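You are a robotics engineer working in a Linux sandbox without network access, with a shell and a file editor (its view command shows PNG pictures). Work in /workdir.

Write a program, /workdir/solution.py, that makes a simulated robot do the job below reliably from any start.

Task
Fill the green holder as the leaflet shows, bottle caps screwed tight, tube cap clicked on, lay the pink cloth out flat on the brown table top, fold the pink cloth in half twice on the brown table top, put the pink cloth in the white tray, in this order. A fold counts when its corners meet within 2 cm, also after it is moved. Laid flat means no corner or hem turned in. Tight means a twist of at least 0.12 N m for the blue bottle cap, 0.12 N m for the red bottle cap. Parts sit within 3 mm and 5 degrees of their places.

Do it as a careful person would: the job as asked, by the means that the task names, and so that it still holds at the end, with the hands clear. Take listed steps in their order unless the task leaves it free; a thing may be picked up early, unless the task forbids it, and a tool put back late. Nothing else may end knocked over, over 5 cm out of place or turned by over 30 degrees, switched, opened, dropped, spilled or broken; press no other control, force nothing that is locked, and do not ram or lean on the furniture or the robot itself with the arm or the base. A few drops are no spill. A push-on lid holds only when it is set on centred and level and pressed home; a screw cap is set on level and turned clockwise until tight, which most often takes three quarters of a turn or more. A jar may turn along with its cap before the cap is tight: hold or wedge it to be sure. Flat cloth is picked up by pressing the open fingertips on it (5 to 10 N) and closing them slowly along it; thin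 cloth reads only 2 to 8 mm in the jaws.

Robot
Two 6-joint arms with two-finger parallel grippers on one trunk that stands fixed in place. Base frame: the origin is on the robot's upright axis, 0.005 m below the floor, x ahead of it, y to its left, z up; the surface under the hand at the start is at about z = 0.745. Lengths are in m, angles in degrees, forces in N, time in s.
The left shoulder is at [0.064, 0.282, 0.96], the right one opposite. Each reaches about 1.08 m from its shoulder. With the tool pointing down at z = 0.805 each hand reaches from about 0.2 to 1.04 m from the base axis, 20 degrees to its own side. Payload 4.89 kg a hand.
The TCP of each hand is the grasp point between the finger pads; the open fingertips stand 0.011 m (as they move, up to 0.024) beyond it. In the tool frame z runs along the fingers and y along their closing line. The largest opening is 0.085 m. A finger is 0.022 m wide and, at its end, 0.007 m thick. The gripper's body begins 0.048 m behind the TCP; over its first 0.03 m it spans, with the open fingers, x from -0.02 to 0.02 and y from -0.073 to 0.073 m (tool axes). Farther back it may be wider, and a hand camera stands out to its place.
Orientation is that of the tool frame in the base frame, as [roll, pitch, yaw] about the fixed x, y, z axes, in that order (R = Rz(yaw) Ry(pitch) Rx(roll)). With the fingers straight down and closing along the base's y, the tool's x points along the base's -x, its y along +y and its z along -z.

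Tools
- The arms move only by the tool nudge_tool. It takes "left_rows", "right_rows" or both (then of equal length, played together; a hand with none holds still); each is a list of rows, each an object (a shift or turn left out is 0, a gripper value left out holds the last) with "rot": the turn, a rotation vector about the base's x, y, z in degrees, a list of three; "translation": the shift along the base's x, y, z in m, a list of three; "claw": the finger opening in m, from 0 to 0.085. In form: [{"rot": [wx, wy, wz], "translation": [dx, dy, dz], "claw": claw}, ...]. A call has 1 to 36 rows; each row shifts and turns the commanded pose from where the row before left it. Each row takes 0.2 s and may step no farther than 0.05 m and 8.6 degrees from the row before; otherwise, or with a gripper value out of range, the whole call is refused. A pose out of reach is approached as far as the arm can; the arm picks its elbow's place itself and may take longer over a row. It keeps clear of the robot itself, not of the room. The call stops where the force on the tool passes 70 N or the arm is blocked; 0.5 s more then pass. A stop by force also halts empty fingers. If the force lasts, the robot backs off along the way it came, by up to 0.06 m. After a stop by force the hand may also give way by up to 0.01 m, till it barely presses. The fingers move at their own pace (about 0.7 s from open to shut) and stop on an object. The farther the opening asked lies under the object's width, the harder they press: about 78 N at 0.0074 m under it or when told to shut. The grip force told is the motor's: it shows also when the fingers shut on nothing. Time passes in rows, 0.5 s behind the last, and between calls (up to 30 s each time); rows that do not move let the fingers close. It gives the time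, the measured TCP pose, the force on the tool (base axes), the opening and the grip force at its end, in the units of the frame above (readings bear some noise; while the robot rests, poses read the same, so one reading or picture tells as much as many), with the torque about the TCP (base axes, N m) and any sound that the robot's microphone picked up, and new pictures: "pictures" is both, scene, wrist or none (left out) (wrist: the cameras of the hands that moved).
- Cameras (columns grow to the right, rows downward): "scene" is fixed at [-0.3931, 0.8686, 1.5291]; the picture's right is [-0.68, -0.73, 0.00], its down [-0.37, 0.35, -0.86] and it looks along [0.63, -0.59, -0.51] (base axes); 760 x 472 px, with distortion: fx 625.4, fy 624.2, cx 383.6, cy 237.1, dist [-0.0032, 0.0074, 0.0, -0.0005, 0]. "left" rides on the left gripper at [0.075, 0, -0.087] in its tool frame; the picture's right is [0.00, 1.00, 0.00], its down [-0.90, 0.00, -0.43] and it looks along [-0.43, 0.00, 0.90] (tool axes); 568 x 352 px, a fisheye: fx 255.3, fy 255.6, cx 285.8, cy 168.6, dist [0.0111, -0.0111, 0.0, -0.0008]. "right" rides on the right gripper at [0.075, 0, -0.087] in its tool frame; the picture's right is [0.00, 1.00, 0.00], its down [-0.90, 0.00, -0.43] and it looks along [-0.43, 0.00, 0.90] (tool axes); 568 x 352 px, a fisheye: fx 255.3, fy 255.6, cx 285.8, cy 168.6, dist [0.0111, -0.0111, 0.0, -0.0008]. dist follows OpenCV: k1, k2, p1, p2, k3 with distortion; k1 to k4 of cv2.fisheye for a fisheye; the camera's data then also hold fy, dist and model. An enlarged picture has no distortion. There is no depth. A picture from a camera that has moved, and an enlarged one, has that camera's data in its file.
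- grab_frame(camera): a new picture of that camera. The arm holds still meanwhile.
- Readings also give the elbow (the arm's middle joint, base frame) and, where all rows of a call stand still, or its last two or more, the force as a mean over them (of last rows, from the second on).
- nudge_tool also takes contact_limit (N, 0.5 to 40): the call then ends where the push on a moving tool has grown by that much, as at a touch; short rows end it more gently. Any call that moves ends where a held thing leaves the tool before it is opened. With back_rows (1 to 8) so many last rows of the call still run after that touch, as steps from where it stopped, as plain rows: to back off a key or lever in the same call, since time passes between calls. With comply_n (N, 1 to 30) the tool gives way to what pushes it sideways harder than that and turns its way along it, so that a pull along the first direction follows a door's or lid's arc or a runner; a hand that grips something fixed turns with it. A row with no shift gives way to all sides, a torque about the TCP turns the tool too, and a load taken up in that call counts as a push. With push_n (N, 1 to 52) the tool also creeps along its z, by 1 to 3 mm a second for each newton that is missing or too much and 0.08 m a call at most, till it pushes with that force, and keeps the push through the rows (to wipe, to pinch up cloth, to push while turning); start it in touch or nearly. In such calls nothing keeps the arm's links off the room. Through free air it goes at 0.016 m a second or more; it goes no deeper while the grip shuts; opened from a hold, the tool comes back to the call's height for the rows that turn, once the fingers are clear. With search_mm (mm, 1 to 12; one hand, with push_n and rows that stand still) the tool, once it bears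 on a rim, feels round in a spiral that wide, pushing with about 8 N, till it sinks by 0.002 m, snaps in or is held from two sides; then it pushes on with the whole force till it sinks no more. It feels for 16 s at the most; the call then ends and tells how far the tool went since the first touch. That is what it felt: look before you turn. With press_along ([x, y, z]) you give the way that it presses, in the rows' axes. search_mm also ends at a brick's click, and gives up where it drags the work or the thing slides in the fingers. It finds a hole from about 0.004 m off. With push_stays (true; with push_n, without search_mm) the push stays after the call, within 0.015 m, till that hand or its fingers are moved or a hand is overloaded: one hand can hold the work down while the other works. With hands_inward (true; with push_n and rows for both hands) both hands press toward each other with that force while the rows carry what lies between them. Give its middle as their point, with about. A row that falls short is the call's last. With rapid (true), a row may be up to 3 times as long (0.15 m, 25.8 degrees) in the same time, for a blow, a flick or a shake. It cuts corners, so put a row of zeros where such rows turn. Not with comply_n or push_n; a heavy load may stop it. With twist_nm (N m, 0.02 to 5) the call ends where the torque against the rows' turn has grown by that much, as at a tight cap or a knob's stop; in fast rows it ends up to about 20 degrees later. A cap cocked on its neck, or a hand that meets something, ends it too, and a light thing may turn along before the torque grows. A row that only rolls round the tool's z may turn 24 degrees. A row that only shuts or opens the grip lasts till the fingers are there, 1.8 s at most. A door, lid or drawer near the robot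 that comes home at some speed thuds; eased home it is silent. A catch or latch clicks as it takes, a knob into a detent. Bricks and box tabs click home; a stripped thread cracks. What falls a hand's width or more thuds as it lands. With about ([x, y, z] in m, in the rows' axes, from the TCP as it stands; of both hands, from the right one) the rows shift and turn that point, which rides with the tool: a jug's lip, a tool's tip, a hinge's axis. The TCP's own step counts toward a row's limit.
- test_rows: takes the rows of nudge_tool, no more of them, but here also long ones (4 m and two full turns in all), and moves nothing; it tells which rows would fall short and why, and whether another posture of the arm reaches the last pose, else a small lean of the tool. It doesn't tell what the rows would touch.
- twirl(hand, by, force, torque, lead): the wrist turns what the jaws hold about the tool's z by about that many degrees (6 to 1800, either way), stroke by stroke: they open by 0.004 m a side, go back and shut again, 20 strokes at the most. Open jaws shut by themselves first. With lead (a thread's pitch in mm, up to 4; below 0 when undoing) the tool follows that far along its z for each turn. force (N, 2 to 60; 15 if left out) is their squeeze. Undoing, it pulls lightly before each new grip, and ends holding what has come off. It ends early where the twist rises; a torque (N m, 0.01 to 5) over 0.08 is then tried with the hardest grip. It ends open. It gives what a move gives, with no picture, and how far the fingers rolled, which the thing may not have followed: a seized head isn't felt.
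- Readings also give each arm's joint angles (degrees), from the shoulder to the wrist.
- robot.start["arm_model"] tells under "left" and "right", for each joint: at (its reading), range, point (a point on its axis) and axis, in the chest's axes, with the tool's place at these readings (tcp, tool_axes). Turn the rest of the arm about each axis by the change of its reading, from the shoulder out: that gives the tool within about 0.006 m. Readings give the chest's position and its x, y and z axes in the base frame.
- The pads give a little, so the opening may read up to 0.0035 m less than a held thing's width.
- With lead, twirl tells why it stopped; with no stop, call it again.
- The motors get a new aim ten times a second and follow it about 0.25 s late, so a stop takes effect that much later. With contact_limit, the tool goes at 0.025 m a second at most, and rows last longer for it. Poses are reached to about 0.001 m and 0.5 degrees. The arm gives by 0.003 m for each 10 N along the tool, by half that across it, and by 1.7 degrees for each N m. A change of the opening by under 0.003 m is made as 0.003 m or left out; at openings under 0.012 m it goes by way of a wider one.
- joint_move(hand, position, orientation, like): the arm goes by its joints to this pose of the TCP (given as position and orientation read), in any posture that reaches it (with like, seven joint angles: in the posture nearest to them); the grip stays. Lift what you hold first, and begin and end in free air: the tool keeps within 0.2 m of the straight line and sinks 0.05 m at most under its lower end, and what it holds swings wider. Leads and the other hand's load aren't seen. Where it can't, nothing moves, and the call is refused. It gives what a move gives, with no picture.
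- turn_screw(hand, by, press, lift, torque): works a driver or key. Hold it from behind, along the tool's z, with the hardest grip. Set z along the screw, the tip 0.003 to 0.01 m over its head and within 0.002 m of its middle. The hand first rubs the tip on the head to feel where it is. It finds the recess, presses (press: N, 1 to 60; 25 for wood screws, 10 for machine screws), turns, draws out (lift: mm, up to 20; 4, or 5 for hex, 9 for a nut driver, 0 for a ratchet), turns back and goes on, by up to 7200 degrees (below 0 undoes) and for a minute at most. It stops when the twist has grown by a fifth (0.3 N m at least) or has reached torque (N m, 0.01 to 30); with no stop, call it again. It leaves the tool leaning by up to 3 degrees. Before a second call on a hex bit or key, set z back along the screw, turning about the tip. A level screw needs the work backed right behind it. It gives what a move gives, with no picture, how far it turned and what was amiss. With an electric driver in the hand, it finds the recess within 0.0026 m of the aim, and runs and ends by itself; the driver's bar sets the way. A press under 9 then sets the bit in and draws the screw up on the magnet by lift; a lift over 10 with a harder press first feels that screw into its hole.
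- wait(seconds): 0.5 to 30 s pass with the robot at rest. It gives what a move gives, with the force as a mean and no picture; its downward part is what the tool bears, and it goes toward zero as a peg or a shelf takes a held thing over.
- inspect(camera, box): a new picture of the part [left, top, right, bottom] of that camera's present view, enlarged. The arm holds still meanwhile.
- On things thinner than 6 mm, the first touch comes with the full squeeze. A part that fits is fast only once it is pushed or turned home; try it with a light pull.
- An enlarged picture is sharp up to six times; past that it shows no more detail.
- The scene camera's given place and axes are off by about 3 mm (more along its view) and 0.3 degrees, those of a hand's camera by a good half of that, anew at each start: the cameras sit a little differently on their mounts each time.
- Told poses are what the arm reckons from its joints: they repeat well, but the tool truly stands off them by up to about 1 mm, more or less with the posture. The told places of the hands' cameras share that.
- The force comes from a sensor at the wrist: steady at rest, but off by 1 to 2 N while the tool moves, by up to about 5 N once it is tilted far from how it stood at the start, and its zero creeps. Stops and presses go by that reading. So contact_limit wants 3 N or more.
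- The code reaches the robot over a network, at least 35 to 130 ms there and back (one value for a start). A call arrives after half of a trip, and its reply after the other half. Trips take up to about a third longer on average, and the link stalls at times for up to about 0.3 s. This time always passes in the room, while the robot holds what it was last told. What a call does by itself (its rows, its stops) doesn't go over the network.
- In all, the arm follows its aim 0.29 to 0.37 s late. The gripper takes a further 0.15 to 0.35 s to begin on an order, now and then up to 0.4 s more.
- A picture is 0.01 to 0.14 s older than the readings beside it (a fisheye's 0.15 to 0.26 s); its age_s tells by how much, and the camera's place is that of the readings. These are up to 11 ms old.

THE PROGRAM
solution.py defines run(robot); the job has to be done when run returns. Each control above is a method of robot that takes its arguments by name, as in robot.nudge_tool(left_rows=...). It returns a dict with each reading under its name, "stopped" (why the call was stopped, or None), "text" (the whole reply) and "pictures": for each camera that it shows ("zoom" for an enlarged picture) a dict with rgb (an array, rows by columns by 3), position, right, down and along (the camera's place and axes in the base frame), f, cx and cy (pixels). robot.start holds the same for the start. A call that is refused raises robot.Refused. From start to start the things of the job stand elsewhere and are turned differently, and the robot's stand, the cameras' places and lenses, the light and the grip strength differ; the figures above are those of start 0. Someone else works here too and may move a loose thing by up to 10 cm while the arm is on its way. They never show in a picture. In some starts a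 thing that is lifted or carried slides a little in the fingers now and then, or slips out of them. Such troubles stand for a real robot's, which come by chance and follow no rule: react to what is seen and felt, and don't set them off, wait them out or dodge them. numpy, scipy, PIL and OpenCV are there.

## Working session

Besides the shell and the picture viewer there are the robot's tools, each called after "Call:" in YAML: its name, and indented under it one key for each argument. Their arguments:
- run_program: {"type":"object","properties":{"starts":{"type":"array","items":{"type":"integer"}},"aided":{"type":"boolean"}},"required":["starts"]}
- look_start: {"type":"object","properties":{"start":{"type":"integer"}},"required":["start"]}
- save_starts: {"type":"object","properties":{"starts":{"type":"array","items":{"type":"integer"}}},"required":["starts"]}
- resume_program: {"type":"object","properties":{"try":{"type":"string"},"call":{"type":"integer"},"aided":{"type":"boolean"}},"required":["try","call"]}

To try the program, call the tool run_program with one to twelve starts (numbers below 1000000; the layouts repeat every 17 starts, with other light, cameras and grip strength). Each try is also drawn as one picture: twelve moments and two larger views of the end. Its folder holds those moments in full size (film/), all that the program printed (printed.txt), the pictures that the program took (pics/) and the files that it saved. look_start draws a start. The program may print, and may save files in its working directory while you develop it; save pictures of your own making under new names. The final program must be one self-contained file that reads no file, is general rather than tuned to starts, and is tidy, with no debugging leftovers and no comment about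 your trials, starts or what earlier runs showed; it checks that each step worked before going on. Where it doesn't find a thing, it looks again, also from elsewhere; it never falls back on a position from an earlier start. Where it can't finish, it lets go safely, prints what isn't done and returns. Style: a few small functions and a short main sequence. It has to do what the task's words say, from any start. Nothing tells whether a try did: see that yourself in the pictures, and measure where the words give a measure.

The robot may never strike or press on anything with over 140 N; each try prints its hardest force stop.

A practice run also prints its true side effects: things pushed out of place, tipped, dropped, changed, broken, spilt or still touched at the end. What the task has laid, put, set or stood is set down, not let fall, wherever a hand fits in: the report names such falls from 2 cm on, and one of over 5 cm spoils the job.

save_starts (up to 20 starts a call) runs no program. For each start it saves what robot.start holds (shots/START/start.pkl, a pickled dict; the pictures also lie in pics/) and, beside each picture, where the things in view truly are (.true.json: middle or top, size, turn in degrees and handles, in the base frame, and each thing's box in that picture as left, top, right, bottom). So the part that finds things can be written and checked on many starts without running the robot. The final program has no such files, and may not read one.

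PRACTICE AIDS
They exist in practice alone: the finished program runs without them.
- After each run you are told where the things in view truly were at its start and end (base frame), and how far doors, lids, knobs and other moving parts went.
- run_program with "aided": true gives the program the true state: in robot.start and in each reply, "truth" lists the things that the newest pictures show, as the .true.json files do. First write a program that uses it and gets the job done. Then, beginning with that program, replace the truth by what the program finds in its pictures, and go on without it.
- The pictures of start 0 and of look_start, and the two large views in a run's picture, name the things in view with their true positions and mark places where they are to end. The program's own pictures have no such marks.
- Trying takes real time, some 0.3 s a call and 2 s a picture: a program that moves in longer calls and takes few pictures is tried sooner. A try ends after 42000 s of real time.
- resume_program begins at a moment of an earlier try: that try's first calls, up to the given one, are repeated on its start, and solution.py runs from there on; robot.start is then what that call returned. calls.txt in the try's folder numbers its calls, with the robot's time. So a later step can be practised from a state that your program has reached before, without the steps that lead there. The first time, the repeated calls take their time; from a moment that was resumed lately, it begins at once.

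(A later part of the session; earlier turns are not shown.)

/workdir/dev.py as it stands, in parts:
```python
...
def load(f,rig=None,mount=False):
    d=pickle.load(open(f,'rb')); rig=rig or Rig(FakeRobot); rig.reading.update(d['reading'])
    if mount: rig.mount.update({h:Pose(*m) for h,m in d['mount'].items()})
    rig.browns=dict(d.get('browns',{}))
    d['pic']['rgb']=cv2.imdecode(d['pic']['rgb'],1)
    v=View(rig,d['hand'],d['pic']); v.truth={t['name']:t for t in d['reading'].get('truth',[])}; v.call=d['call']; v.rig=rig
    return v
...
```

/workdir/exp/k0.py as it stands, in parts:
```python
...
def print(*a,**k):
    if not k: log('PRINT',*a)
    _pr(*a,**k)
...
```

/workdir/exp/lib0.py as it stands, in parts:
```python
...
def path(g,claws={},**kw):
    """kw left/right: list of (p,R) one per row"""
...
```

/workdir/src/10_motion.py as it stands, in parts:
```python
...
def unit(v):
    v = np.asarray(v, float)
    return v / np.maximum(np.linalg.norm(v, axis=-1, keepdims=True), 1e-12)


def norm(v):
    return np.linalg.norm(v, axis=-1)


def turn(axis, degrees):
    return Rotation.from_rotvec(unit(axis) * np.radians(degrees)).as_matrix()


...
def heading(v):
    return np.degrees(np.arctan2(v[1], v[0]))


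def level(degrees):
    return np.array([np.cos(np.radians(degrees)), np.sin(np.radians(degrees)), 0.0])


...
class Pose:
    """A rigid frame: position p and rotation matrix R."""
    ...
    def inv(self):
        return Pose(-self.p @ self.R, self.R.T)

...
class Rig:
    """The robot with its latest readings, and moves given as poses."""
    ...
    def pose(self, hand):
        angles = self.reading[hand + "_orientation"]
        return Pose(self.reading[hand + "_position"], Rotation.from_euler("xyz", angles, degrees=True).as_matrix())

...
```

```bash
cd /workdir && cat src/60_cloth.py src/70_spread.py src/80_fold.py
```

```text
# ---------------------------------------------------------------- the cloth's outline

SIDE = 0.3


@dataclass
class Corner:
    """A pointed place of the outline, with the straight stretches that leave it."""
    index: int
    p: np.ndarray
    inward: np.ndarray
    angle: float
    blunt: float
    runs: tuple

    @property
    def flaw(self):
        return abs(self.angle - 85) / 12 + self.blunt / 0.006 + sum(20 / len(run) for run in self.runs)


class Outline:
    """The cloth's edge as seen from above: anticlockwise points a millimetre apart."""

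    def __init__(self, points):
        if np.sum(np.cross(points, np.roll(points, -1, axis=0))[:, 2]) < 0:
            points = points[::-1]
        loop = ndimage.gaussian_filter1d(points, 1.0, axis=0, mode="wrap")
        loop = np.r_[loop, loop[:1]]
        run = np.r_[0, np.cumsum(norm(np.diff(loop, axis=0)))]
        self.points = np.stack([np.interp(np.arange(0, run[-1], 0.001), run, axis) for axis in loop.T], axis=1)
        moments = cv2.moments(np.float32(self.points[:, :2] * 1000))
        self.open = moments["m00"] * 1e-6 / SIDE ** 2
        self.centre = np.r_[np.array([moments["m10"], moments["m01"]]) / moments["m00"] / 1000, points[0, 2]]
        self.corners = self.find_corners()

    def box(self, table):
        """The frame and the two side lengths of the tightest rectangle round it, turned least from the table's."""
        middle, _, angle = cv2.minAreaRect(np.float32(self.points[:, :2]))
        frame = Pose(at_height(middle, table.p[2]), turn(Z, wrap(angle - heading(table.R[:, 0]), 90)) @ table.R)
        return frame, np.ptp(frame.inv()(self.points), axis=0)[:2]

    def tips(self, table):
        """The four outermost points, as [near, far] pairs for the left and for the right hand."""
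        local = self.box(table)[0].inv()(self.points)
        return {hand: np.array([at_height(self.points[np.argmax(local @ (x, y, 0))], table.p[2]) for x in (-1, 1)])
                for hand, y in zip(HANDS, (1, -1))}

    def find_corners(self):
        ahead, behind = (unit(np.roll(self.points, n, axis=0) - self.points) for n in (-14, 14))
        bend = 180 - np.degrees(np.arctan2(np.cross(ahead, behind)[:, 2], np.sum(ahead * behind, axis=1))) % 360
        peaks = np.flatnonzero((bend > 40) & (bend == ndimage.maximum_filter1d(bend, 21, mode="wrap")))
        return sorted((self.corner_at(index) for index in peaks), key=lambda corner: corner.flaw)

    def corner_at(self, index):
        legs = [self.points[(index + way * np.arange(320)) % len(self.points)] for way in (1, -1)]
        ways = [unit(leg[18:26].mean(axis=0) - leg[4:12].mean(axis=0)) for leg in legs]
        feet = [leg[4:26].mean(axis=0) for leg in legs]
        along = np.linalg.lstsq(np.c_[ways[0], -ways[1]], feet[1] - feet[0], rcond=None)[0]
        blunt = norm(self.points - feet[0] - along[0] * ways[0]).min()
        point = feet[0] + along[0] * ways[0] if blunt < 0.004 else self.points[index]
        angle = np.degrees(np.arccos(np.clip(ways[0] @ ways[1], -1, 1)))
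        return Corner(index, point, unit(ways[0] + ways[1]), angle, blunt, tuple(straight_part(leg) for leg in legs))

    def whole_edges(self):
        """Pairs of square corners, anticlockwise, with a straight side of the cloth between them; the best first."""
        found = []
        for a, b in itertools.permutations([corner for corner in self.corners if 55 < corner.angle < 112], 2):
            side = np.roll(self.points, -a.index, axis=0)[:(b.index - a.index) % len(self.points)]
            bow, short = norm(np.cross(side - a.p, unit(b.p - a.p))).max(), SIDE - norm(b.p - a.p)
            if bow < 0.025 and -0.02 < short < 0.04:
                found.append((a.flaw + b.flaw + max(short, 0) / 0.015 + bow / 0.01, a, b))
        return [pair for _, *pair in sorted(found, key=lambda each: each[0])]


def straight_part(leg):
    """The start of a stretch of outline, up to its first kink or clear bend."""
    index = np.arange(16, len(leg) - 10)
    before, after = unit(leg[index] - leg[index - 10]), unit(leg[index + 10] - leg[index])
    overall = unit(leg[index] - leg[0])
    ends = (np.sum(before * after, axis=1) < np.cos(np.radians(24))) | (np.sum(overall * after, axis=1) < np.cos(np.radians(32)))
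    return leg[:index[ends.argmax()] + 5] if ends.any() else leg


def cloth_in(view, z):
    pink = cv2.morphologyEx(view.mask("pink").astype(np.uint8), cv2.MORPH_OPEN, np.ones((3, 3), np.uint8))
    found = outlines(pink, 400)
    return Outline(view.on_plane(found[0], z + 0.002)) if found else None


# ---------------------------------------------------------------- handling the cloth

FRONT = -0.34
LANE = -0.02
PINCH = 0.04
INSET = 0.028
ROUNDS = 12
FLAT = 0.95
DIAGONAL = SIDE * 2 ** 0.5
# Ways of the fingertips, as (x, z) in the table's frame.
OVER_EDGE = ((-0.25, 0.31), (FRONT - 0.06, 0.3), (FRONT - 0.05, 0.05), (-0.2, 0.035))
TOWARD_ROBOT = ((-0.12, 0.32), (0.0, 0.31), (-0.02, 0.25), (-0.26, 0.04), (FRONT + 0.03, 0.004))


def at_least(pose, z):
    return pose.shifted(Z * max(0, z - pose.p[2]))


def apart(poses, by, up):
    """The hands' poses, lifted and drawn away from each other."""
    middle = np.mean([pose.p for pose in poses.values()], axis=0)
    return {hand: pose.shifted(unit(at_height(pose.p - middle, 0)) * by + Z * up) for hand, pose in poses.items()}


def park(rig, scene, *hands):
    aside = {"left": 0.36, "right": -0.36}
    clear = apart({hand: at_least(rig.pose(hand), scene.z + 0.17) for hand in HANDS}, 0.06, 0)
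    rig.move_both({hand: (clear[hand], hand_down(scene.table([-0.33, aside[hand], 0.25]), 180)) for hand in hands})


def look_down(rig, scene, hand, target, height, radius):
    rig.move(hand, at_least(rig.pose(hand), scene.z + 0.12), viewpoint(rig.arm[hand], target, height), claw=OPEN, rest=1)
    return picture(rig, hand, ring(target, radius))


def see_cloth(rig, scene, hand="left", whole=True, y=LANE):
    """The cloth's outline from above."""
    for height, radius in ((0.38, 0.25), (0.5, 0.45)):
        view = look_down(rig, scene, hand, scene.table([-0.16, y, 0]), height, radius)
        outline = cloth_in(view, scene.z)
        if outline and (not whole or view.holds(view.pixels(outline.points)).all()):
            break
    if not outline:
        raise Trouble("the pink cloth was not found")
    return outline


def stance(rig, scene, hand, point, side):
    """The most upright pose with the fingertips at a point and the camera to a side, and what it costs."""
    for lean in (0, 10, -10, 20, -20, 30, -30, 40, -40):
        pose = hand_down(point, side, lean)
        pose = pose.shifted(0.009 * abs(np.sin(np.radians(lean))) * Z - pose.R[:, 2] * fingertip(0))
        if rig.arm[hand].reaches(pose) and scene.clearance(pose(hand_points(PINCH))) > 0.005:
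            return pose, abs(lean) + abs(rig.arm[hand].roll(pose)) / 20
    return None, np.inf


def courses(rig, scene, marks):
    """Poses for the hands through marks {hand: (fingertip point, heading of the pinched ridge)}; None if there are none."""
    options = {hand: [] for hand in marks[0]}
    for hand, flip in itertools.product(options, (0, 180)):
        poses, costs = zip(*(stance(rig, scene, hand, mark[hand][0], mark[hand][1] + flip) for mark in marks))
        if np.isfinite(sum(costs)):
            rolls = [rig.arm[hand].roll(pose) for pose in (rig.pose(hand),) * holds_cloth(rig, hand) + poses]
            options[hand] += [(np.mean(costs), poses)] * bool(np.all(abs(np.diff(rolls)) < 160))
    for choice in sorted(itertools.product(*options.values()), key=lambda choice: sum(cost for cost, _ in choice)):
        ways = {hand: poses for hand, (_, poses) in zip(options, choice)}
        if gets_through(rig, scene, ways):
            return ways
    return None


def approach(rig, scene, ways):
    """The stops by which the empty hands come to hover where their ways begin: they line up before they close in."""
    poses = {hand: way[0] for hand, way in ways.items()}
    return {hand: (rig.pose(hand),) * 4 if holds_cloth(rig, hand) else
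            (at_least(rig.pose(hand), scene.z + 0.12), rig.arm[hand].within_reach(wide), pose.shifted(Z * 0.08), pose.shifted(Z * 0.03))
            for (hand, pose), wide in zip(poses.items(), apart(poses, max(0, 0.11 - spacing(poses) / 2), 0.13).values())}


def spacing(poses):
    return norm(np.ptp([pose.p for pose in poses.values()], axis=0))


def gets_through(rig, scene, ways):
    return rig.can_move({hand: (*stops, *ways[hand]) for hand, stops in approach(rig, scene, ways).items()})


def holds_cloth(rig, *hands):
    return all(0.0007 < rig.width(hand) < 0.014 for hand in hands)


def touch_down(rig, scene, ways, opening):
    """Bring the empty hands down to where their ways begin; tells which hands these are."""
    if not ways:
        raise Trouble("the hands cannot get at the cloth")
    poses = {hand: way[0] for hand, way in ways.items() if not holds_cloth(rig, hand)}
    if rig.move_both({hand: stops for hand, stops in approach(rig, scene, ways).items() if hand in poses}, claw=opening):
        raise Trouble("the hands were stopped on their way to the cloth")
    rig.follow({hand: [pose.shifted(Z * 0.001)] for hand, pose in poses.items()}, step=0.005, contact_limit=8)
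    return list(poses)


def pinch(rig, scene, ways, opening=PINCH):
    """Press the open fingertips on the cloth, shut them along it and lift it a little."""
    hands = touch_down(rig, scene, ways, opening)
    closing = [{}] * 2 + [{"claw": opening * share} for share in (2 / 3, 1 / 3, 0)] + [{}] * 2
    rig.rows({hand: closing for hand in hands}, push_n=7)
    rig.follow({hand: [rig.pose(hand).shifted(Z * 0.015)] for hand in hands}, step=0.01, claw=0)
    if not holds_cloth(rig, *hands):
        raise Trouble("the cloth was not caught")


def draw(rig, ways, part, **options):
    """Take the pinched cloth along a part of the ways."""
    stopped = rig.move_both({hand: way[part] for hand, way in ways.items()}, **options)
    if not holds_cloth(rig, *ways):
        raise Trouble("the cloth has slipped out")
    if stopped and "contact_limit" not in options:
        raise Trouble("the hands were stopped: " + stopped)


def smooth_off(rig, scene, *hands, opening=PINCH):
    """Open the fingers while they press on the cloth, so that they spread the pinched ridge again."""
    rig.rows({hand: [{}] * 2 + [{"claw": min(opening + 0.005, OPEN) * share} for share in (1 / 3, 2 / 3, 1)]
              for hand in hands}, push_n=5)
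    rig.follow({hand: [at_least(rig.pose(hand), scene.z + 0.09)] for hand in hands}, step=0.02)


def put_down(rig, scene):
    """Lay down whatever part of the cloth a hand still holds, over the table."""
    for hand, y in zip(HANDS, (LANE + 0.08, LANE - 0.08)):
        if holds_cloth(rig, hand):
            now = rig.pose(hand)
            rig.move(hand, at_least(now, scene.z + 0.07), Pose(scene.table([-0.12, y, 0.045]), now.R), step=0.03)
            smooth_off(rig, scene, hand)


def abreast(scene, x, y, z, span, ridges, yaw=0.0):
    """A mark for both hands side by side, at a place in the table's frame."""
    frame = scene.table @ Pose([x, y, z], turn(Z, yaw))
    return {hand: (frame(Y * sign * span / 2), heading(frame.R[:, 0]) - sign * ridges) for hand, sign in zip(HANDS, (1, -1))}


def lay_out(rig, scene, grasp, ridges, places, span, y=LANE):
    """Lift the cloth by two points, pull it taut between them and draw it through places onto the table."""
    left, right = (scene.table.inv()(grasp[hand][0]) for hand in HANDS)
    slack, (x, z) = min(norm(left - right), span) - 0.035, places[0]
    marks = [grasp, abreast(scene, *((left + right)[:2] / 4 + (x / 2, y / 2)), 0.17, slack, ridges, wrap(heading(left - right) - 90) / 2),
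             abreast(scene, x, y, z, slack, ridges)] + [abreast(scene, x, y, z, span, ridges) for x, z in places]
    ways = courses(rig, scene, marks)
    pinch(rig, scene, ways)
    draw(rig, ways, slice(1, 3))
    draw(rig, ways, slice(3, 4), step=0.004, contact_limit=4)
    short = {hand: rig.pose(hand).p - way[3].p + unit(way[2].p - way[3].p) * 0.001 for hand, way in ways.items()}
    draw(rig, {hand: [pose.shifted(short[hand]) for pose in way] for hand, way in ways.items()}, slice(4, None), step=0.03)


def at_corner(corner):
    return corner.p + corner.inward * INSET, heading(corner.inward)


def lay_by_edge(rig, scene, a, b):
    """Lay the cloth out by the corners of one side: up over the table's edge, or toward the robot."""
    if unit(b.p - a.p) @ scene.table.R[:, 1] > -0.3:
        lay_out(rig, scene, {"left": at_corner(b), "right": at_corner(a)}, 135, OVER_EDGE + ((-0.045, 0.004),), SIDE - 0.015)
    else:
        lay_out(rig, scene, {"left": at_corner(a), "right": at_corner(b)}, 45, TOWARD_ROBOT, SIDE - 0.015)
    smooth_off(rig, scene, *HANDS)


def trail(rig, scene, outline):
    """Hang the cloth from the right hand by a corner, and trail it sideways onto the table."""
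    park(rig, scene, "left")
    along = heading(scene.table.R[:, 1])
    for corner in outline.corners:
        point, ridge = at_corner(corner)
        marks = [(point, ridge), (at_height(point, scene.z + 0.15), along + wrap(ridge - along) / 2),
                 (scene.table([-0.21, 0.07, 0.44]), along), (scene.table([-0.18, -0.35, 0.04]), along)]
        ways = courses(rig, scene, [{"right": mark} for mark in marks])
        if ways:
            break
    pinch(rig, scene, ways)
    draw(rig, ways, slice(1, 3))
    rig.rows({"right": [{"translation": [0, 0, dz]} for dz in (-0.06, 0.06) * 2] + [{}] * 3}, rapid=True)
    draw(rig, ways, slice(3, 4), step=0.03)


def shake_out(rig, scene, outline):
    """Keep one corner in the right hand, and find the next one by way of a smooth triangle."""
    trail(rig, scene, outline)
    held = lambda: (rig.pose("right")(Z * fingertip(0)), heading(scene.table.R[:, 1]))
    tip = max(see_cloth(rig, scene, whole=False).corners, key=lambda corner: norm(corner.p - held()[0]))
    run = max(tip.runs, key=len)
    point = run[min(len(run) - 15, 60)]
    inward = unit(at_height(held()[0] - point, 0))
    grasp = {"left": (point + inward * INSET, heading(inward)), "right": held()}
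    lay_out(rig, scene, grasp, 90, OVER_EDGE + ((-0.06, 0.035),), 0.38, LANE - 0.05)
    smooth_off(rig, scene, "left")
    corners = [corner for corner in see_cloth(rig, scene, whole=False).corners if 0.235 < norm(corner.p - held()[0]) < 0.31]
    if not corners:
        raise Trouble("the next corner of the cloth does not show")
    corner = min(corners, key=lambda corner: corner.p @ scene.table.R[:, 0] + 0.01 * corner.flaw)
    lay_out(rig, scene, {"left": at_corner(corner), "right": held()}, 45, TOWARD_ROBOT, SIDE - 0.015)
    smooth_off(rig, scene, *HANDS)


def diagonals(tips):
    """Both diagonals as (left end, right end), the shorter one first."""
    return sorted(zip(tips["left"], tips["right"][::-1]), key=lambda ends: norm(ends[0] - ends[1]))


def stretch(rig, scene, left, right):
    """Press two opposite corners with the shut fingertips and draw them apart, which smooths and squares the cloth."""
    outward = {"left": unit(left - right), "right": unit(right - left)}
    spots = {hand: end - outward[hand] * 0.024 for hand, end in zip(HANDS, (left, right))}
    touch_down(rig, scene, courses(rig, scene, [{hand: (spot, heading(spot - rig.arm[hand].base)) for hand, spot in spots.items()}]), 0)
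    each = (DIAGONAL + 0.004 - norm(left - right)) / 2
    rig.rows({hand: [{}] * 2 + [{"translation": (outward[hand] * each / 4).tolist()}] * 4 for hand in HANDS},
             push_n=5, press_along=[0, 0, -1])
    rig.follow({hand: [at_least(rig.pose(hand), scene.z + 0.09)] for hand in HANDS}, step=0.02)


def spread_cloth(rig, scene):
    """Lay the cloth out till its whole square shows."""
    reached = 0.0
    for attempt in range(ROUNDS):
        park(rig, scene, "right")
        outline = see_cloth(rig, scene)
        edges = outline.whole_edges() if outline.open > min(reached + 0.05, 0.75) else []
        short, long = diagonals(outline.tips(scene.table))
        skew = norm(np.subtract(*long)) - norm(np.subtract(*short))
        if len(edges) >= 4 and outline.open > FLAT - 0.003 * attempt and skew < 0.008 + 0.0005 * attempt:
            return outline
        reached = outline.open if edges else 0.0
        try:
            if len(edges) >= 4 and outline.open > 0.84:
                stretch(rig, scene, *short)
            elif edges:
                lay_by_edge(rig, scene, *edges[0])
            else:
                shake_out(rig, scene, outline)
        except Trouble as trouble:
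            print("Trying again:", trouble)
            put_down(rig, scene)
    raise Trouble("the pink cloth does not lie flat")


# ---------------------------------------------------------------- folding the cloth and putting it away

HALF = SIDE / 2
TWO_LAYERS = 0.07
FOUR_LAYERS = OPEN
FIRST_CREASE = Pose([-0.245, -0.045, 0], turn(Z, 25))
SECOND_CREASE = Pose([-0.24, LANE, 0])
# The fingertips' way onto the table: how far short of its end, how high, and the lean that lays the crease down.
LAYING = ((0.17, 0.15, 12), (0.14, 0.12, 16), (0.03, 0.025, 40), (0, 0.011, 40))
TRAY = 0.22
TRAY_RIM = 0.02
TRAY_Y = -0.33


def tip_at(point, R):
    return Pose(point - R[:, 2] * fingertip(0), R)


def fold_ways(left, right, end):
    """Ways that lift a line of the cloth till both halves hang together, and lay them down with the crease at a frame."""
    lifted = Pose((left + right) / 2 + Z * 0.16, turn(Z, heading(left - right) - 90))
    laying = [end @ Pose([back, 0, up], turn(Y, -lean)) for back, up, lean in LAYING]
    frames = [lifted.shifted(Z * -0.16)] + [lifted.toward(laying[0], share) for share in (0, 0.25, 0.5, 0.75)] + laying
    half = norm(left - right) / 2 - 0.024
    splay = 9 if half < 0.08 else 0
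    return {hand: [frame @ tip_at(Y * side * half, hand_down(Y, 90 * side, -splay).R) for frame in frames]
            for hand, side in zip(HANDS, (1, -1))}


def fold(rig, scene, left, right, opening, end):
    """Fold the cloth along the line between two points of its edge; gives its new outline."""
    ways = fold_ways(left, right, end)
    pinch(rig, scene, gets_through(rig, scene, ways) and ways, opening)
    draw(rig, ways, slice(1, 6), step=0.02, degrees=6, rest=2)
    draw(rig, ways, slice(6, None), step=0.02)
    rig.grip(HANDS, max(map(rig.width, HANDS)) + 0.014)
    off = [end.R @ (-opening / 2 - 0.018, 0, up) for up in (0.003, 0.08)]
    rig.follow({hand: [rig.pose(hand).shifted(by) for by in off] for hand in HANDS}, step=0.015)
    park(rig, scene, *HANDS)
    return see_cloth(rig, scene)


def first_fold(rig, scene, outline):
    """The strip is laid at a slant, at which the wrists clear each other in the second fold."""
    tips = outline.tips(scene.table)
    return fold(rig, scene, tips["left"].mean(axis=0), tips["right"].mean(axis=0), PINCH, scene.table @ FIRST_CREASE)


def second_fold(rig, scene, outline):
    near, far = np.mean(list(outline.tips(scene.table @ FIRST_CREASE).values()), axis=0)
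    return fold(rig, scene, far, near, TWO_LAYERS, scene.table @ SECOND_CREASE)


def find_tray(rig, scene):
    for x, y, height in ((-0.15, TRAY_Y, 0.38), (-0.1, TRAY_Y, 0.5), (-0.2, TRAY_Y - 0.1, 0.45)):
        view = look_down(rig, scene, "right", scene.table([x, y, 0]), height, 0.3)
        for patch in outlines(view.mask("white"), 2000):
            frame, sides = Outline(view.on_plane(patch, scene.z + TRAY_RIM)).box(scene.table)
            if np.all(abs(sides - TRAY) < 0.025):
                return frame
    raise Trouble("the white tray was not found")


def put_away(rig, scene, outline):
    """Gather all four layers at the middle, carry them to the tray and spread them there."""
    park(rig, scene, "left")
    tray = find_tray(rig, scene)
    first, last = (tip_at(each.p, hand_down(each.p, heading(-each.R[:, 1])).R) for each in (outline.box(scene.table)[0], tray))
    ways = {"right": [first, first.shifted(Z * 0.05), last.shifted(Z * 0.05), last.shifted(Z * 0.01)]}
    pinch(rig, scene, ways, FOUR_LAYERS)
    draw(rig, ways, slice(1, 3), step=0.015)
    draw(rig, ways, slice(3, None), step=0.005, contact_limit=4)
    smooth_off(rig, scene, "right", opening=FOUR_LAYERS)
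    return see_cloth(rig, scene, "right", y=TRAY_Y)
```

```bash
cd /workdir && for f in dbg k0 c0 res fx f4 f6 f7 e8 zz; do echo "#### $f"; cat exp/$f.py; done; cat ks.sh cm.py sh.py dev.py
```

```text
#### dbg

# ---------------------------------------------------------------- dev helpers
import pickle, time, sys
np.set_printoptions(precision=4,suppress=True,linewidth=200)
_log=open('log.txt','w'); _t0=time.time(); _n=[0]
def log(*a):
    print(f'[{_n[0]}]',*a,file=_log,flush=True)
_call=Rig.call
def _logged(self,control,**kw):
    r=_call(self,control,**kw); _n[0]+=1
    extra=[l for l in r['text'].split('\n') if not l.startswith(('left_','right_','chest','time','left joints','right joints','truth')) and 'has an f, cx' not in l]
    if control not in('inspect','grab_frame'):
        hs=[h for h in HANDS if h+'_rows' in kw or kw.get('hand')==h] or HANDS
        o={k:v for k,v in kw.items() if not k.endswith('_rows')}
        log('   ',f"t={r['time']} w={time.time()-_t0:.0f}",control[:5],o or '',*[f"{h[0]}:{r[h+'_position']} {r[h+'_orientation']} F{r[h+'_wrist_force']} T{r[h+'_wrist_torque']} w{r[h+'_gripper_width']} g{r[h+'_grip_force']}" for h in hs],[e[:150] for e in extra] or '')
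    return r
Rig.call=_logged
def truth(rig,name):
    for t in rig.reading.get('truth',[]):
        if t['name']==name: return t
def cloth_truth(rig,T=None,tag=''):
    t=truth(rig,'pink cloth')
    if t: log('CLOTH',tag,(np.round(T.inv()(t['own_corners']),3).tolist() if T else t['own_corners']),t['lies_open'],t['top_z'])
    return t
def true_table(rig):
    for cam in ('right','left','scene',None):
        t=truth(rig,'white tray')
        if t: break
        rig.call('grab_frame',camera=cam)
    R=turn(Z,t['yaw']+90)
    return Pose(np.r_[t['centre'][:2],t['foot_top_z'][0]]+R@[0.15,0.33,0],R)
MOUNT0=Pose([0.075,0,-0.087],np.c_[[0,1,0],unit([-0.9026,0,-0.4305]),unit([-0.4305,0,0.9026])])
def looking(cam_pos,along,right):
    a=unit(along); r=np.array(right,float); r=unit(r-a*(r@a))
    return Pose(cam_pos,np.c_[r,np.cross(a,r),a])@MOUNT0.inv()
def zoom(rig,h,box=(150,40,420,250),name=None):
    z=rig.call('inspect',camera=h,box=list(box))['pictures']['zoom']
    if name: cv2.imwrite(name+'.png',z['rgb'][...,::-1])
    return z
_views=[]
_vinit=View.__init__
def _vsave(self,rig,hand,pic):
    browns=dict(rig.browns)
    _vinit(self,rig,hand,pic)
    d=dict(hand=hand,pic={k:(np.array(v) if k=='rgb' else v) for k,v in pic.items()},reading={k:v for k,v in rig.reading.items() if k not in('pictures','arm_model')},call=_n[0]+0,browns=browns,mount={h:(m.p,m.R) for h,m in rig.mount.items()})
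    self.id=len(_views); _views.append(0)
    d['pic']['rgb']=cv2.imencode('.png',d['pic']['rgb'])[1]
    pickle.dump(d,open(f'view{self.id:03d}.pkl','wb'))
View.__init__=_vsave
#### k0
NAMES={'cleaner bottle':'cleaner dropper bottle','anti-static bottle':'anti-static dropper bottle','block':'teal polishing block','blower':'orange dust blower','tube':'purple swab tube','brush':'yellow dusting brush','blue cap':'blue bottle cap','red cap':'red bottle cap','tube cap':'white tube cap'}
def ps(p): return f"{np.round(p.p*1000,1).tolist()} z{np.round(p.R[:,2],3).tolist()} yaw{heading(p.R[:,0]):.1f}" if p else None
_tfit=Thing.fit
def _tf(self,view,pose,freedom,*a,**kw):
    r=_tfit(self,view,pose,freedom,*a,**kw)
    if freedom!=ANY_PLACE: log('  FIT',self.name,'v',view.id,f'{r[1]:.2f}','d',np.round((r[0].p-pose.p)*1000,1),np.round(rotvec(r[0].R@pose.R.T),1))
    return r
Thing.fit=_tf
_fh=fit_holder
def fit_holder(view,pose,*a,**kw):
    r=_fh(view,pose,*a,**kw); log('  FIT holder v',view.id,f'{r[1]:.2f}','d',np.round((r[0].p-pose.p)*1000,1)); return r
_plan=plan
def plan(rig,scene,thing,ways,goals):
    t=time.process_time(); r=_plan(rig,scene,thing,ways,goals)
    if r:
        g,goal=r; a,b=thing.pose@g.tool,goal@g.tool
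        log('PLAN',thing.name,ps(thing.pose),f'w{g.width:.3f} o{g.opening:.3f}','take',ps(a),f'{room_for(rig,scene,thing,a,g.opening):.4f}','put',ps(b),f'{room_for(rig,scene,thing,b,g.width+.008):.4f}',f'{time.process_time()-t:.1f}s')
    return r
def tr(rig,thing,tag=''):
    t=truth(rig,NAMES[thing.name])
    log('TRUE',tag,thing.name,t and (t['centre'],t['yaw'],t['tilt'],t['foot_top_z']),'mine',thing.pose and (thing.pose(Z*thing.height/2),ps(thing.pose)))
_lu=line_up
def line_up(rig,scene,thing,goal):
    r=_lu(rig,scene,thing,goal); rig.call('grab_frame',camera='left'); t=truth(rig,NAMES[thing.name])
    if t: log('INHAND',thing.name,'true-mine',np.round((t['centre']-thing.pose(Z*thing.height/2))*1000,1),'tilt',t['tilt'],'yaw',t['yaw'],'w',rig.width('left'))
    return r

_tt=feel
def feel(*a):
    r=_tt(*a); log('TOP',round(r*1000,1)); return r
_lh=lower_home
def lower_home(rig,thing,goal,slack):
    try: _lh(rig,thing,goal,slack)
    finally: log('SEAT',thing.name,np.round((thing.pose.p-goal.p)*1000,1),'F',rig.force('left'))
_cal=calibrate
def calibrate(rig,h):
    r=_cal(rig,h); log('CAL',h,r,rig.mount[h].p); return r
_pr=print
def print(*a,**k):
    if not k: log('PRINT',*a)
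    _pr(*a,**k)
_up=Scene.update
def _upd(self,view):
    _up(self,view); log('  SCENE v',view.id,' '.join(f"{n[:6]}:{th.trust:.2f}{'' if th.upright else 'L'}" for n,th in self.things.items() if th.pose and not th.home))
Scene.update=_upd

#### c0

_S=[None]
def fake_scene(rig):
    T=true_table(rig); sc=Scene(T@TABLE_FROM_HOLDER.inv()); _S[0]=sc
    pickle.dump((T.p,T.R),open('T.pkl','wb')); log('TABLE',repr(T.p),heading(T.R[:,0])); return sc
def given_scene(p,yaw):
    _S[0]=Scene(Pose(p,turn(Z,yaw))@TABLE_FROM_HOLDER.inv()); return _S[0]
_ci=cloth_in
def cloth_in(v,z):
    o=_ci(v,z); T=_S[0].table
    im=np.ascontiguousarray(v.rgb[...,::-1]).astype(np.uint8)
    if o:
      for c in o.corners:
        u=v.pixels(c.p).round().astype(int); cv2.circle(im,tuple(map(int,u)),5,(0,0,255),1); cv2.putText(im,f'{c.flaw:.1f}',(int(u[0])+5,int(u[1])),0,0.6,(0,255,255),2)
      log('OUTLINE v',v.id,'area',round(o.open,3),'edges',[round(float(norm(a.p-b.p)),3) for a,b in o.whole_edges()],[(T.inv()(c.p)[:2].round(3).tolist(),round(c.angle),round(float(c.blunt)*1000,1),[len(r) for r in c.runs]) for c in o.corners[:5]])
    cv2.imwrite(f'c{v.id:03d}.jpg',im)
    return o
_sc=see_cloth
def see_cloth(rig,scene,*a,**k):
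    _S[0]=scene; o=_sc(rig,scene,*a,**k); cloth_truth(rig,scene.table); return o
def _wrapf(name):
    f=globals()[name]
    def g(*a,**k):
        log('>>',name); return f(*a,**k)
    globals()[name]=g
for _nm in ('lay_by_edge','shake_out','lay_out'): _wrapf(_nm)
_pinch=pinch
def pinch(rig,scene,ways,*a,**k):
    try: _pinch(rig,scene,ways,*a,**k)
    finally: log('PINCH',[(h,rig.width(h),rig.reading[h+'_grip_force'],round(float(norm(rig.force(h))),1),round(rig.arm[h].roll(p[0])),round(np.degrees(np.arccos(min(1,-p[0].R[2,2]))))) for h,p in (ways or {}).items()])
_draw=draw
SNAP=[False]
def draw(rig,ways,part,**k):
    if SNAP[0]: k['pictures']='scene'
    try: return _draw(rig,ways,part,**k)
    finally:
        if 'contact_limit' in k: log('TAUT',round(float(norm(rig.pose('left')(Z*.0245)-rig.pose('right')(Z*.0245))),3),round(float(norm(rig.force('left'))),1))
        if max(norm(rig.force(h)) for h in ways)>8: log('FORCE',[rig.force(h) for h in ways])
#### res

def resumed(robot):
    st=robot.start
    if 'arm_model' not in st or 'left' not in st.get('pictures',{}):
        st.update(robot.wait(seconds=0.5))
        st['arm_model']={'left': {'at': [2.68, 12.69, 0.0, 93.26, 105.97, 90.01, 2.64], 'range': [[-170.0, 170.0], [-95.0, 112.0], [0.0, 0.0], [2.0, 164.0], [-66.0, 273.0], [-170.0, 170.0], [-175.0, 175.0]], 'point': [[0.06, 0.42, 0.0], [0.0536, 0.2821, 0.0], [0.0536, 0.2821, 0.0], [0.153, 0.4086, 0.4146], [0.5295, 0.3911, 0.3069], [0.5235, 0.2642, 0.3069], [0.6235, 0.2595, 0.2069]], 'axis': [[0.0, 0.0, -1.0], [0.0467, 0.9989, 0.0], [0.0, 0.0, 0.0], [0.0467, 0.9989, 0.0], [-0.0467, -0.9989, 0.0], [0.9989, -0.0467, 0.0004], [-0.0004, -0.0002, 1.0]], 'slides': [False, False, False, False, False, False, False], 'tcp': [0.6235, 0.2596, 0.0649], 'tool_axes': [[-1.0,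 0.0005, -0.0004], [0.0005, 1.0, 0.0002], [0.0004, 0.0002, -1.0]]}, 'right': {'at': [11.77, 4.04, 0.0, 101.62, 105.59, 90.02, 11.87], 'range': [[-170.0, 170.0], [-95.0, 112.0], [0.0, 0.0], [2.0, 164.0], [-66.0, 273.0], [-170.0, 170.0], [-175.0, 175.0]], 'point': [[0.06, -0.42, 0.0], [0.0318, -0.2849, 0.0], [0.0318, -0.2849, 0.0], [0.0879, -0.407, 0.4239], [0.4574, -0.33, 0.3182], [0.4315, -0.2057, 0.3182], [0.5293, -0.1853, 0.2181]], 'axis': [[0.0, 0.0, 1.0], [-0.204, 0.979, 0.0], [0.0, 0.0, 0.0], [-0.204, 0.979, 0.0], [0.204, -0.979, 0.0], [-0.979, -0.204, 0.0011], [-0.001, -0.0005, -1.0]], 'slides': [False, False, False, False, False, False, False], 'tcp': [0.5291, -0.1854, 0.076], 'tool_axes': [[-1.0, 0.0018, 0.001], [0.0018, 1.0, -0.0005], [-0.001, -0.0005, -1.0]]}}
        lens=dict(f=255.3,cx=285.8,cy=168.6,rgb=np.zeros((352,568,3),np.uint8))
        st['pictures']={'left':lens,'right':lens}
    return Rig(robot)
#### fx
def closecam(rig,p,tag='',r=36):
    c=dict(position=[-0.3931,0.8686,1.5291],right=[-0.6834,-0.7301,0.0],down=[-0.3718,0.348,-0.8606],along=[0.6283,-0.5881,-0.5093])
    d=p-c['position']; u=625*np.array([d@c['right'],d@c['down']])/(d@c['along'])+[383.6,237.1]
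    z=rig.call('inspect',camera='scene',box=[int(v) for v in (*(u-[r,r*.75]),*(u+[r,r*.75]))])['pictures']['zoom']; cv2.imwrite(f'c{len(_views):03d}.jpg',z['rgb'][...,::-1]); _views.append(0)
    cloth_truth(rig,_S[0].table,tag)
def tpinch(rig,scene,h,point,side,opening,push,tilt=0,n=3,lift=0.03,back=True):
    R=hand_down(point,side).R; R=turn(R[:,0],tilt)@R
    pose=tip_at(point+Z*abs(np.sin(np.radians(tilt)))*opening/2,R)
    rig.move(h,at_least(rig.pose(h),scene.z+.08),pose.shifted(Z*.06),pose.shifted(Z*.012),claw=opening)
    rig.follow({h:[pose.shifted(-Z*0.02)]},step=0.003,contact_limit=4)
    closing=[{}]*2+[{'claw':float(opening*s)} for s in np.linspace(1,0,n+1)[1:]]+[{}]*2
    t=rig.reading['time']; rig.rows({h:closing},push_n=push); t=rig.reading['time']-t
    rig.follow({h:[rig.pose(h).shifted(Z*lift)]},step=0.01,claw=0)
    log('TP',opening,push,tilt,n,'w',rig.width(h),rig.reading[h+'_grip_force'],round(t,1))
    closecam(rig,point+Z*.02,r=50)
    if back:
        rig.shift(h,-Z*(lift-.003),step=.01)
        rig.rows({h:[{}]*2+[{'claw':float(min(.085,opening+.005)*s)} for s in np.linspace(0,1,n+1)[1:]]},push_n=5)
        rig.shift(h,Z*.05)
#### f4
ROUNDS=4
def run(robot):
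    rig=Rig(robot)
    rig.move('right',hand_down([0.45,-0.45,1.05],180))
    scene=find_scene(rig); log('TABLE',scene.table.p.round(5).tolist(),heading(scene.table.R[:,0]))
    try: fill_holder(rig,scene)
    except Trouble as t: print('FAILED',t)
    look_at(rig,scene,scene.holder.p,.15,.26); rig.call('grab_frame',camera='left')
    for th in scene.things.values(): tr(rig,th,'end')
    log('KIT DONE',rig.reading['time']); scene.cloth=scene.cloth[:0]; SNAP[0]=True
    spread_cloth(rig,scene); log('FLAT',rig.reading['time'])
#### f6
_d2=draw
def draw(rig,ways,part,**k):
    try: return _d2(rig,ways,part,**k)
    finally: closecam(rig,np.mean([rig.pose(h).p for h in ways],axis=0)-Z*.05,'drawn',75)
TRAYS=[([0.644,-0.415],5),([0.773,-0.394],2),([0.732,-0.291],4),([0.62,-0.369],-6),([0.822,-0.358],3),([0.628,-0.446],-5),([0.607,-0.403],-3),([0.743,-0.321],6),([0.633,-0.339],-4)]
def run(robot):
    rig=resumed(robot)
    park(rig,given_scene([0.7647,-0.0732,0.745],5),*HANDS); log(len(hand_points(OPEN)))
    for p,a in TRAYS:
        sc=given_scene(np.r_[p,0.745]+turn(Z,a)@[.15,.33,0],a); T=sc.table; c=np.array([-.19,-.02,0]); out=[]
        for l,r,pl in ((T([-.18,.13,0]),T([-.18,-.17,0]),FIRST_CREASE),(T(c+.075*level(25)),T(c-.075*level(25)),SECOND_CREASE)):
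            w=fold_ways(l,r,T@pl)
            out+=[(gets_through(rig,sc,{h:v[:2] for h,v in w.items()}),gets_through(rig,sc,w))]
        log(p,out)
    scene=given_scene([0.7647,-0.0732,0.745],5)
    o=see_cloth(rig,scene)
    for f in (second_fold,put_away):
        o=f(rig,scene,o); log(f.__name__,rig.reading['time'],o.box(scene.table)[1])
#### f7
def run(robot):
    rig=resumed(robot); scene=given_scene([0.7647,-0.0732,0.745],5); T=scene.table; h='right'
    o=see_cloth(rig,scene); park(rig,scene,'left'); tray=find_tray(rig,scene); log('TRAY',T.inv()(tray.p),heading(tray.R[:,0]))
    F,sides=o.box(T); cam=lambda tag,r=50: closecam(rig,rig.pose(h).p-Z*.03,tag,r)
    hold=lambda F,y,z,lean: F@Pose([0,y,z],turn(X,lean))@tip_at(0*Z,hand_down(Y,180).R)
    op=0.04; L=48; up=(op/2+0.007)*np.sin(np.radians(L))+0.0005; fw=(op/2)*np.cos(np.radians(L)); e=-sides[1]/2
    rig.move(h,hold(F,e-0.015+fw,0.12,L),hold(F,e-0.015+fw,up+.012,L),claw=op)
    rig.shift(h,-Z*.02,step=.003,contact_limit=3); log('touch',rig.pose(h).p-hold(F,e-0.015+fw,up,L).p,rig.force(h))
    rig.follow({h:[rig.pose(h).shifted(Z*.001),rig.pose(h).shifted(F.R@[0,.05,.001])]},step=.006); cam('under')
    rig.rows({h:[{'claw':w} for w in (.027,.013,0)]+[{}]*3}); log('W',rig.width(h),rig.reading[h+'_grip_force']); cam('shut')
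    rig.move(h,hold(F,e+.01,.04,L),hold(tray,0.06,.042,L),step=.015); cam('rim',75)
    rig.move(h,hold(tray,0,.035,40),hold(tray,-0.05,.018,30),step=.012); cam('laid',75); log(rig.force(h),rig.width(h))
    rig.grip([h],rig.width(h)+.012); p=rig.pose(h)
    rig.follow({h:[p.shifted(-p.R[:,2]*.05),p.shifted(-p.R[:,2]*.05+Z*.05)]},step=.012)
    see_cloth(rig,scene,h,y=TRAY_Y); closecam(rig,tray.p,'',50)
#### e8
def run(robot):
    rig=Rig(robot)
    rig.move('right',hand_down([0.45,-0.45,1.05],180))
    scene=find_scene(rig); log('z',scene.z)
    try: fill_holder(rig,scene)
    except Trouble as t: print('FAILED',t)
    look_at(rig,scene,scene.holder.p,.15,.26); rig.call('grab_frame',camera='left')
    for th in scene.things.values(): tr(rig,th,'end')
    log('END',_n[0])
#### zz
_run=run
def run(robot):
    try: _run(robot)
    except Exception:
        import traceback; log('CRASH',traceback.format_exc())
#!/bin/bash
# ks.sh RUNPREFIX : kit summary per start
for d in runs/$1*; do echo "== $d $(grep -c 'search_mm' $d/log.txt) searches; $(grep -o 't=[0-9.]*' $d/log.txt | tail -1)"
grep -E "PRINT|CRASH|Error" $d/log.txt | cut -c1-150
grep 'search_mm' $d/log.txt | sed -E 's/^(\[[0-9]+\]).*first touch: (\[[^]]*\]).*/   search \1 \2/' | cut -c1-90
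grep INHAND $d/log.txt | python3 -c "
import sys,re
for l in sys.stdin:
    v=[float(x) for x in re.search(r'true-mine \[(.*?)\]',l).group(1).split()]; t=int(re.search(r'tilt (\d+)',l).group(1))
    if max(map(abs,v))>1.7 or t>1: print('  ',l.strip()[:90])"
echo "   tops" $(grep TOP $d/log.txt | awk '{print $NF}') " tilts" $(grep 'TRUE end' $d/log.txt | sed -E 's/.*\], [-0-9.]+, ([0-9]+), \[.*mine.*/\1/' | cut -c1-12)
done
import cv2,glob,sys,numpy as np
# cm.py RUNGLOB [cols w] [pattern]: montage of cloth views
cols=int(sys.argv[2]) if len(sys.argv)>2 else 5; w=int(sys.argv[3]) if len(sys.argv)>3 else 300
pat=sys.argv[4] if len(sys.argv)>4 else 'c*.jpg'
ims=[]
for d in sorted(glob.glob('runs/'+sys.argv[1])):
  for f in sorted(glob.glob(d+'/'+pat)):
    i=cv2.imread(f); s=w/max(i.shape[:2]); i=cv2.resize(i,None,fx=s,fy=s,interpolation=cv2.INTER_AREA)
    c=np.zeros((int(w*(0.63 if 'scene' in pat else 1))+1,w+1,3),np.uint8); i=i[:c.shape[0],:c.shape[1]]; c[:i.shape[0],:i.shape[1]]=i
    cv2.putText(c,d.split('start')[1]+':'+f.split('/')[-1][:4],(3,14),0,.5,(255,255,0),1); ims.append(c)
ims+=[ims[0]*0]*(-len(ims)%cols)
cv2.imwrite('m.png',np.vstack([np.hstack(ims[i:i+cols]) for i in range(0,len(ims),cols)]))
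import re,glob,sys,numpy as np
for f in sorted(glob.glob('runs/'+(sys.argv[1] if len(sys.argv)>1 else '*')+'/log.txt')):
    last=None
    for l in open(f):
        m=re.search(r'CLOTH .*?(\[\[.*\]\]) ([\d.]+)',l)
        if m and float(m[2])>0.7 and m[1]!=last:
            last=m[1]; c=np.array(eval(m[1])); n=np.linalg.norm
            print(f[5:-8],l[:5],m[2],'sides',[round(n(c[i]-c[(i+1)%4]),3) for i in range(4)],'diag',round(n(c[0]-c[2]),3),round(n(c[1]-c[3]),3),c[:,:2].round(2).tolist())
import glob,pickle,sys
for _f in sorted(glob.glob('/workdir/src/*.py')): exec(compile(open(_f).read(),_f,'exec'))
np.set_printoptions(precision=4,suppress=True,linewidth=200)
_start=pickle.load(open('/workdir/shots/0/start.pkl','rb'))
class FakeRobot: start=_start
def load(f,rig=None,mount=False):
    d=pickle.load(open(f,'rb')); rig=rig or Rig(FakeRobot); rig.reading.update(d['reading'])
    if mount: rig.mount.update({h:Pose(*m) for h,m in d['mount'].items()})
    rig.browns=dict(d.get('browns',{}))
    d['pic']['rgb']=cv2.imdecode(d['pic']['rgb'],1)
    v=View(rig,d['hand'],d['pic']); v.truth={t['name']:t for t in d['reading'].get('truth',[])}; v.call=d['call']; v.rig=rig
    return v
def bgr(v): return np.ascontiguousarray(v.rgb[...,::-1]).astype(np.uint8)
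PAL=np.array([[60,90,120],[255,255,255],[200,160,255],[0,255,255],[0,128,255],[0,0,255],[200,0,150],[255,0,0],[160,160,0],[0,200,0],[0,0,0]],np.uint8)
def montage(ims,cols,out,w=None):
    if w: ims=[cv2.resize(i,(w,w*i.shape[0]//i.shape[1]),interpolation=cv2.INTER_AREA) for i in ims]
    ims=ims+[np.zeros_like(ims[0])]*(-len(ims)%cols)
    cv2.imwrite(out,np.vstack([np.hstack(ims[i:i+cols]) for i in range(0,len(ims),cols)]))
```

```bash
cd /workdir && grep -l "leant" runs/*/log.txt; grep -h "no longer where" runs/*/log.txt | head; ls shots; cat > tabs.py <<'E'
from dev import *
import json
def table_of(s):
    for f in sorted(glob.glob(f'/workdir/shots/{s}/pics/*.true.json')):
        d=json.load(open(f)); d=d if isinstance(d,list) else d.get('things',d)
        for t in d:
            if t['name']=='white tray':
                R=turn(Z,t['yaw']+90); return Pose(np.r_[t['centre'][:2],t['foot_top_z'][0]]+R@[0.15,0.33,0],R)
if __name__=='__main__':
  for s in range(17):
    T=table_of(s); st=pickle.load(open(f'shots/{s}/start.pkl','rb'))
    print(s,T.p.round(3),round(heading(T.R[:,0]),1),'rbase',T.inv()([0.06,-0.42,0.96]).round(2),'rhand',T.inv()(st['right_position']).round(2),'relbow',T.inv()(st['right_elbow']).round(2),'lhand',np.round(st['left_position'],2))
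E
python3 tabs.py
```

```text
runs/018_start12/log.txt
runs/042_start0/log.txt
[53] PRINT Trying again: the blue cap is no longer where it was
[135] PRINT Trying again: the blue cap is no longer where it was
[89] PRINT Trying again: the brush is no longer where it was
[83] PRINT Trying again: the brush is no longer where it was
[88] PRINT Trying again: the brush is no longer where it was
[93] PRINT Trying again: the brush is no longer where it was
[98] PRINT Trying again: the brush is no longer where it was
[103] PRINT Trying again: the brush is no longer where it was
[108] PRINT Trying again: the brush is no longer where it was
[113] PRINT Trying again: the brush is no longer where it was
0
1
10
1000
11
12
123456
13
14
15
16
17
18
19
2
3
34
4
5
5003
51
6
7
77777
8
9
999999
0 [ 0.765 -0.073  0.745] 5.0 rbase [-0.73 -0.28  0.22] rhand [-0.2  -0.09  0.32] relbow [-0.67 -0.27  0.64] lhand [0.64 0.3  1.07]
1 [ 0.911 -0.059  0.745] 2.0 rbase [-0.86 -0.33  0.21] rhand [-0.35 -0.14  0.34] relbow [-0.82 -0.32  0.64] lhand [0.68 0.39 1.06]
2 [ 0.832 -0.052  0.745] -1.0 rbase [-0.77 -0.38  0.21] rhand [-0.18 -0.12  0.25] relbow [-0.62 -0.34  0.61] lhand [0.55 0.31 1.03]
3 [ 0.781 -0.022  0.736] 5.0 rbase [-0.75 -0.33  0.22] rhand [-0.11 -0.18  0.26] relbow [-0.58 -0.32  0.61] lhand [0.72 0.29 1.01]
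4 [0.859 0.049 0.74 ] 4.0 rbase [-0.83 -0.41  0.22] rhand [-0.27 -0.1   0.25] relbow [-0.68 -0.36  0.61] lhand [0.6  0.45 1.04]
5 [ 0.829 -0.088  0.749] -3.0 rbase [-0.75 -0.37  0.21] rhand [-0.29 -0.11  0.29] relbow [-0.72 -0.36  0.64] lhand [0.62 0.26 1.02]
6 [ 0.804 -0.056  0.742] -6.0 rbase [-0.7  -0.44  0.22] rhand [-0.25 -0.1   0.33] relbow [-0.65 -0.41  0.64] lhand [0.6  0.4  1.08]
7 [ 0.822 -0.083  0.737] 1.0 rbase [-0.77 -0.32  0.22] rhand [-0.29 -0.09  0.28] relbow [-0.73 -0.31  0.65] lhand [0.51 0.22 1.09]
8 [ 0.955 -0.021  0.733] 3.0 rbase [-0.91 -0.35  0.23] rhand [-0.31 -0.23  0.33] relbow [-0.8  -0.35  0.64] lhand [0.59 0.39 1.01]
9 [ 0.806 -0.13   0.74 ] -5.0 rbase [-0.72 -0.35  0.22] rhand [-0.19 -0.12  0.33] relbow [-0.65 -0.33  0.64] lhand [0.58 0.28 1.08]
10 [ 0.774 -0.081  0.737] -3.0 rbase [-0.7  -0.38  0.22] rhand [-0.2  -0.14  0.33] relbow [-0.65 -0.36  0.65] lhand [0.69 0.32 1.07]
11 [ 0.775 -0.09   0.73 ] -2.0 rbase [-0.7  -0.35  0.23] rhand [-0.07 -0.18  0.26] relbow [-0.54 -0.34  0.62] lhand [0.7  0.28 1.  ]
12 [ 0.887 -0.048  0.747] 3.0 rbase [-0.84 -0.33  0.21] rhand [-0.36 -0.11  0.31] relbow [-0.81 -0.32  0.64] lhand [0.62 0.29 1.  ]
13 [ 0.811 -0.099  0.749] 0.0 rbase [-0.75 -0.32  0.21] rhand [-0.29 -0.11  0.31] relbow [-0.75 -0.31  0.64] lhand [0.56 0.31 1.05]
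14 [0.858 0.023 0.746] 6.0 rbase [-0.84 -0.36  0.21] rhand [-0.31 -0.07  0.33] relbow [-0.75 -0.32  0.63] lhand [0.68 0.41 1.04]
15 [ 0.806 -0.02   0.742] -4.0 rbase [-0.72 -0.45  0.22] rhand [-0.25 -0.08  0.35] relbow [-0.63 -0.4   0.63] lhand [0.59 0.31 0.99]
16 [ 0.916 -0.018  0.749] 2.0 rbase [-0.87 -0.37  0.21] rhand [-0.33 -0.13  0.33] relbow [-0.79 -0.35  0.63] lhand [0.55 0.41 1.08]
```

```bash
cd /workdir && grep -B6 -A3 "leant" runs/018_start12/log.txt | cut -c1-330 | head -40; ls runs/018_start12 | head -20
```

```text
[99]     t=269.2 w=292 nudge  l:[0.6304, 0.3359, 0.7742] [179.9, -30.1, 82.0] F[-1.1, 0.8, 2.1] T[-0.01, -0.16, -0.07] w0.016 g31.5 
[100] GRIP brush v 33 0.016 31.5
[101]     t=275.7 w=299 nudge  l:[0.7965, 0.2673, 0.8492] [-179.9, 59.9, -131.8] F[-2.4, 0.2, -1.9] T[0.08, -0.28, -0.22] w0.016 g30.7 
[102]   FIT holder v 34 0.88 d [1.9 1.7 0. ]
[103] INHAND brush true-mine [-1.1 -0.4 -0.6] tilt 0 yaw 48.0 w 0.016
[104]     t=277.4 w=302 nudge  l:[0.7918, 0.263, 0.8483] [179.1, 66.7, -132.5] F[-2.1, 0.7, -1.1] T[-0.03, -0.16, -0.26] w0.016 g30.8 
[105]     t=281.5 w=306 nudge  l:[0.7969, 0.267, 0.8389] [179.1, 60.2, -132.2] F[-1.3, -0.1, -2.0] T[0.11, -0.23, -0.09] w0.016 g30.5 ['the left forearm leant on something, up to 11 N']
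[106]     t=284.4 w=309 nudge {'contact_limit': 6} l:[0.796, 0.2665, 0.8233] [-179.9, 60.0, -131.8] F[-1.6, 0.3, -1.0] T[0.04, -0.24, -0.17] w0.016 g30.8 ["stopped in row 11 (left hand): the force on the tool changed by as much as was asked; the commanded pose now lies on the row's line, as far along as t"]
[107] SEAT brush v 35 [ 0.1 -0.7  1.8] F [-1.6  0.3 -1. ]
[108]     t=285.8 w=311 nudge  l:[0.7959, 0.2665, 0.8233] [-179.9, 60.0, -131.8] F[-1.6, 0.4, -1.4] T[0.03, -0.21, -0.16] w0.0248 g0.0 
calls.txt
film.png
held008.pkl
held009.pkl
held010.pkl
held014.pkl
held015.pkl
held016.pkl
held020.pkl
held021.pkl
held022.pkl
held025.pkl
held026.pkl
held027.pkl
held033.pkl
held034.pkl
held035.pkl
held039.pkl
held040.pkl
held041.pkl
```

```bash
cd /workdir && cat > /tmp/a.py <<'E'
import sys; sys.path.insert(0,'/workdir')
from tabs import *
rig=Rig(FakeRobot); T=table_of(12); a=rig.arm['left']
def knuckle(self,pose):
    along=pose.R[:,2]; centre=pose.p-self.flange*along
    out = heading(centre-self.base) - np.degrees(np.arcsin(np.clip(self.offset / norm((centre-self.base)[:2]), -1, 1)))
    axis=unit(np.cross(along,level(out+90)))
    return centre,centre-self.wrist*axis,centre-self.wrist*axis-self.offset*level(out+90)
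for p,o in (([0.7918, 0.263, 0.8483],[179.1, 66.7, -132.5]),([0.7969, 0.267, 0.8389],[179.1, 66.7, -132.2]),([0.796, 0.2665, 0.8233],[-179.9, 60.0, -131.8])):
    P=Pose(p,Rotation.from_euler('xyz',o,degrees=True).as_matrix())
    print(T.inv()(P.p),[T.inv()(k).round(3) for k in knuckle(a,P)])
print(a.offset,a.wrist,a.flange,rig.arm['right'].offset)
E
python3 /tmp/a.py
```

```text
[-0.0783  0.3151  0.1013] [array([-0.234,  0.157,  0.197]), array([-0.302,  0.182,  0.128]), array([-0.256,  0.307,  0.128])]
[-0.073   0.3189  0.0919] [array([-0.228,  0.16 ,  0.188]), array([-0.296,  0.184,  0.119]), array([-0.25 ,  0.31 ,  0.119])]
[-0.074   0.3184  0.0763] [array([-0.222,  0.17 ,  0.197]), array([-0.297,  0.196,  0.137]), array([-0.254,  0.323,  0.137])]
-0.13399206608303524 0.10000719192342543 0.24203062226999839 0.13396422487026124
```

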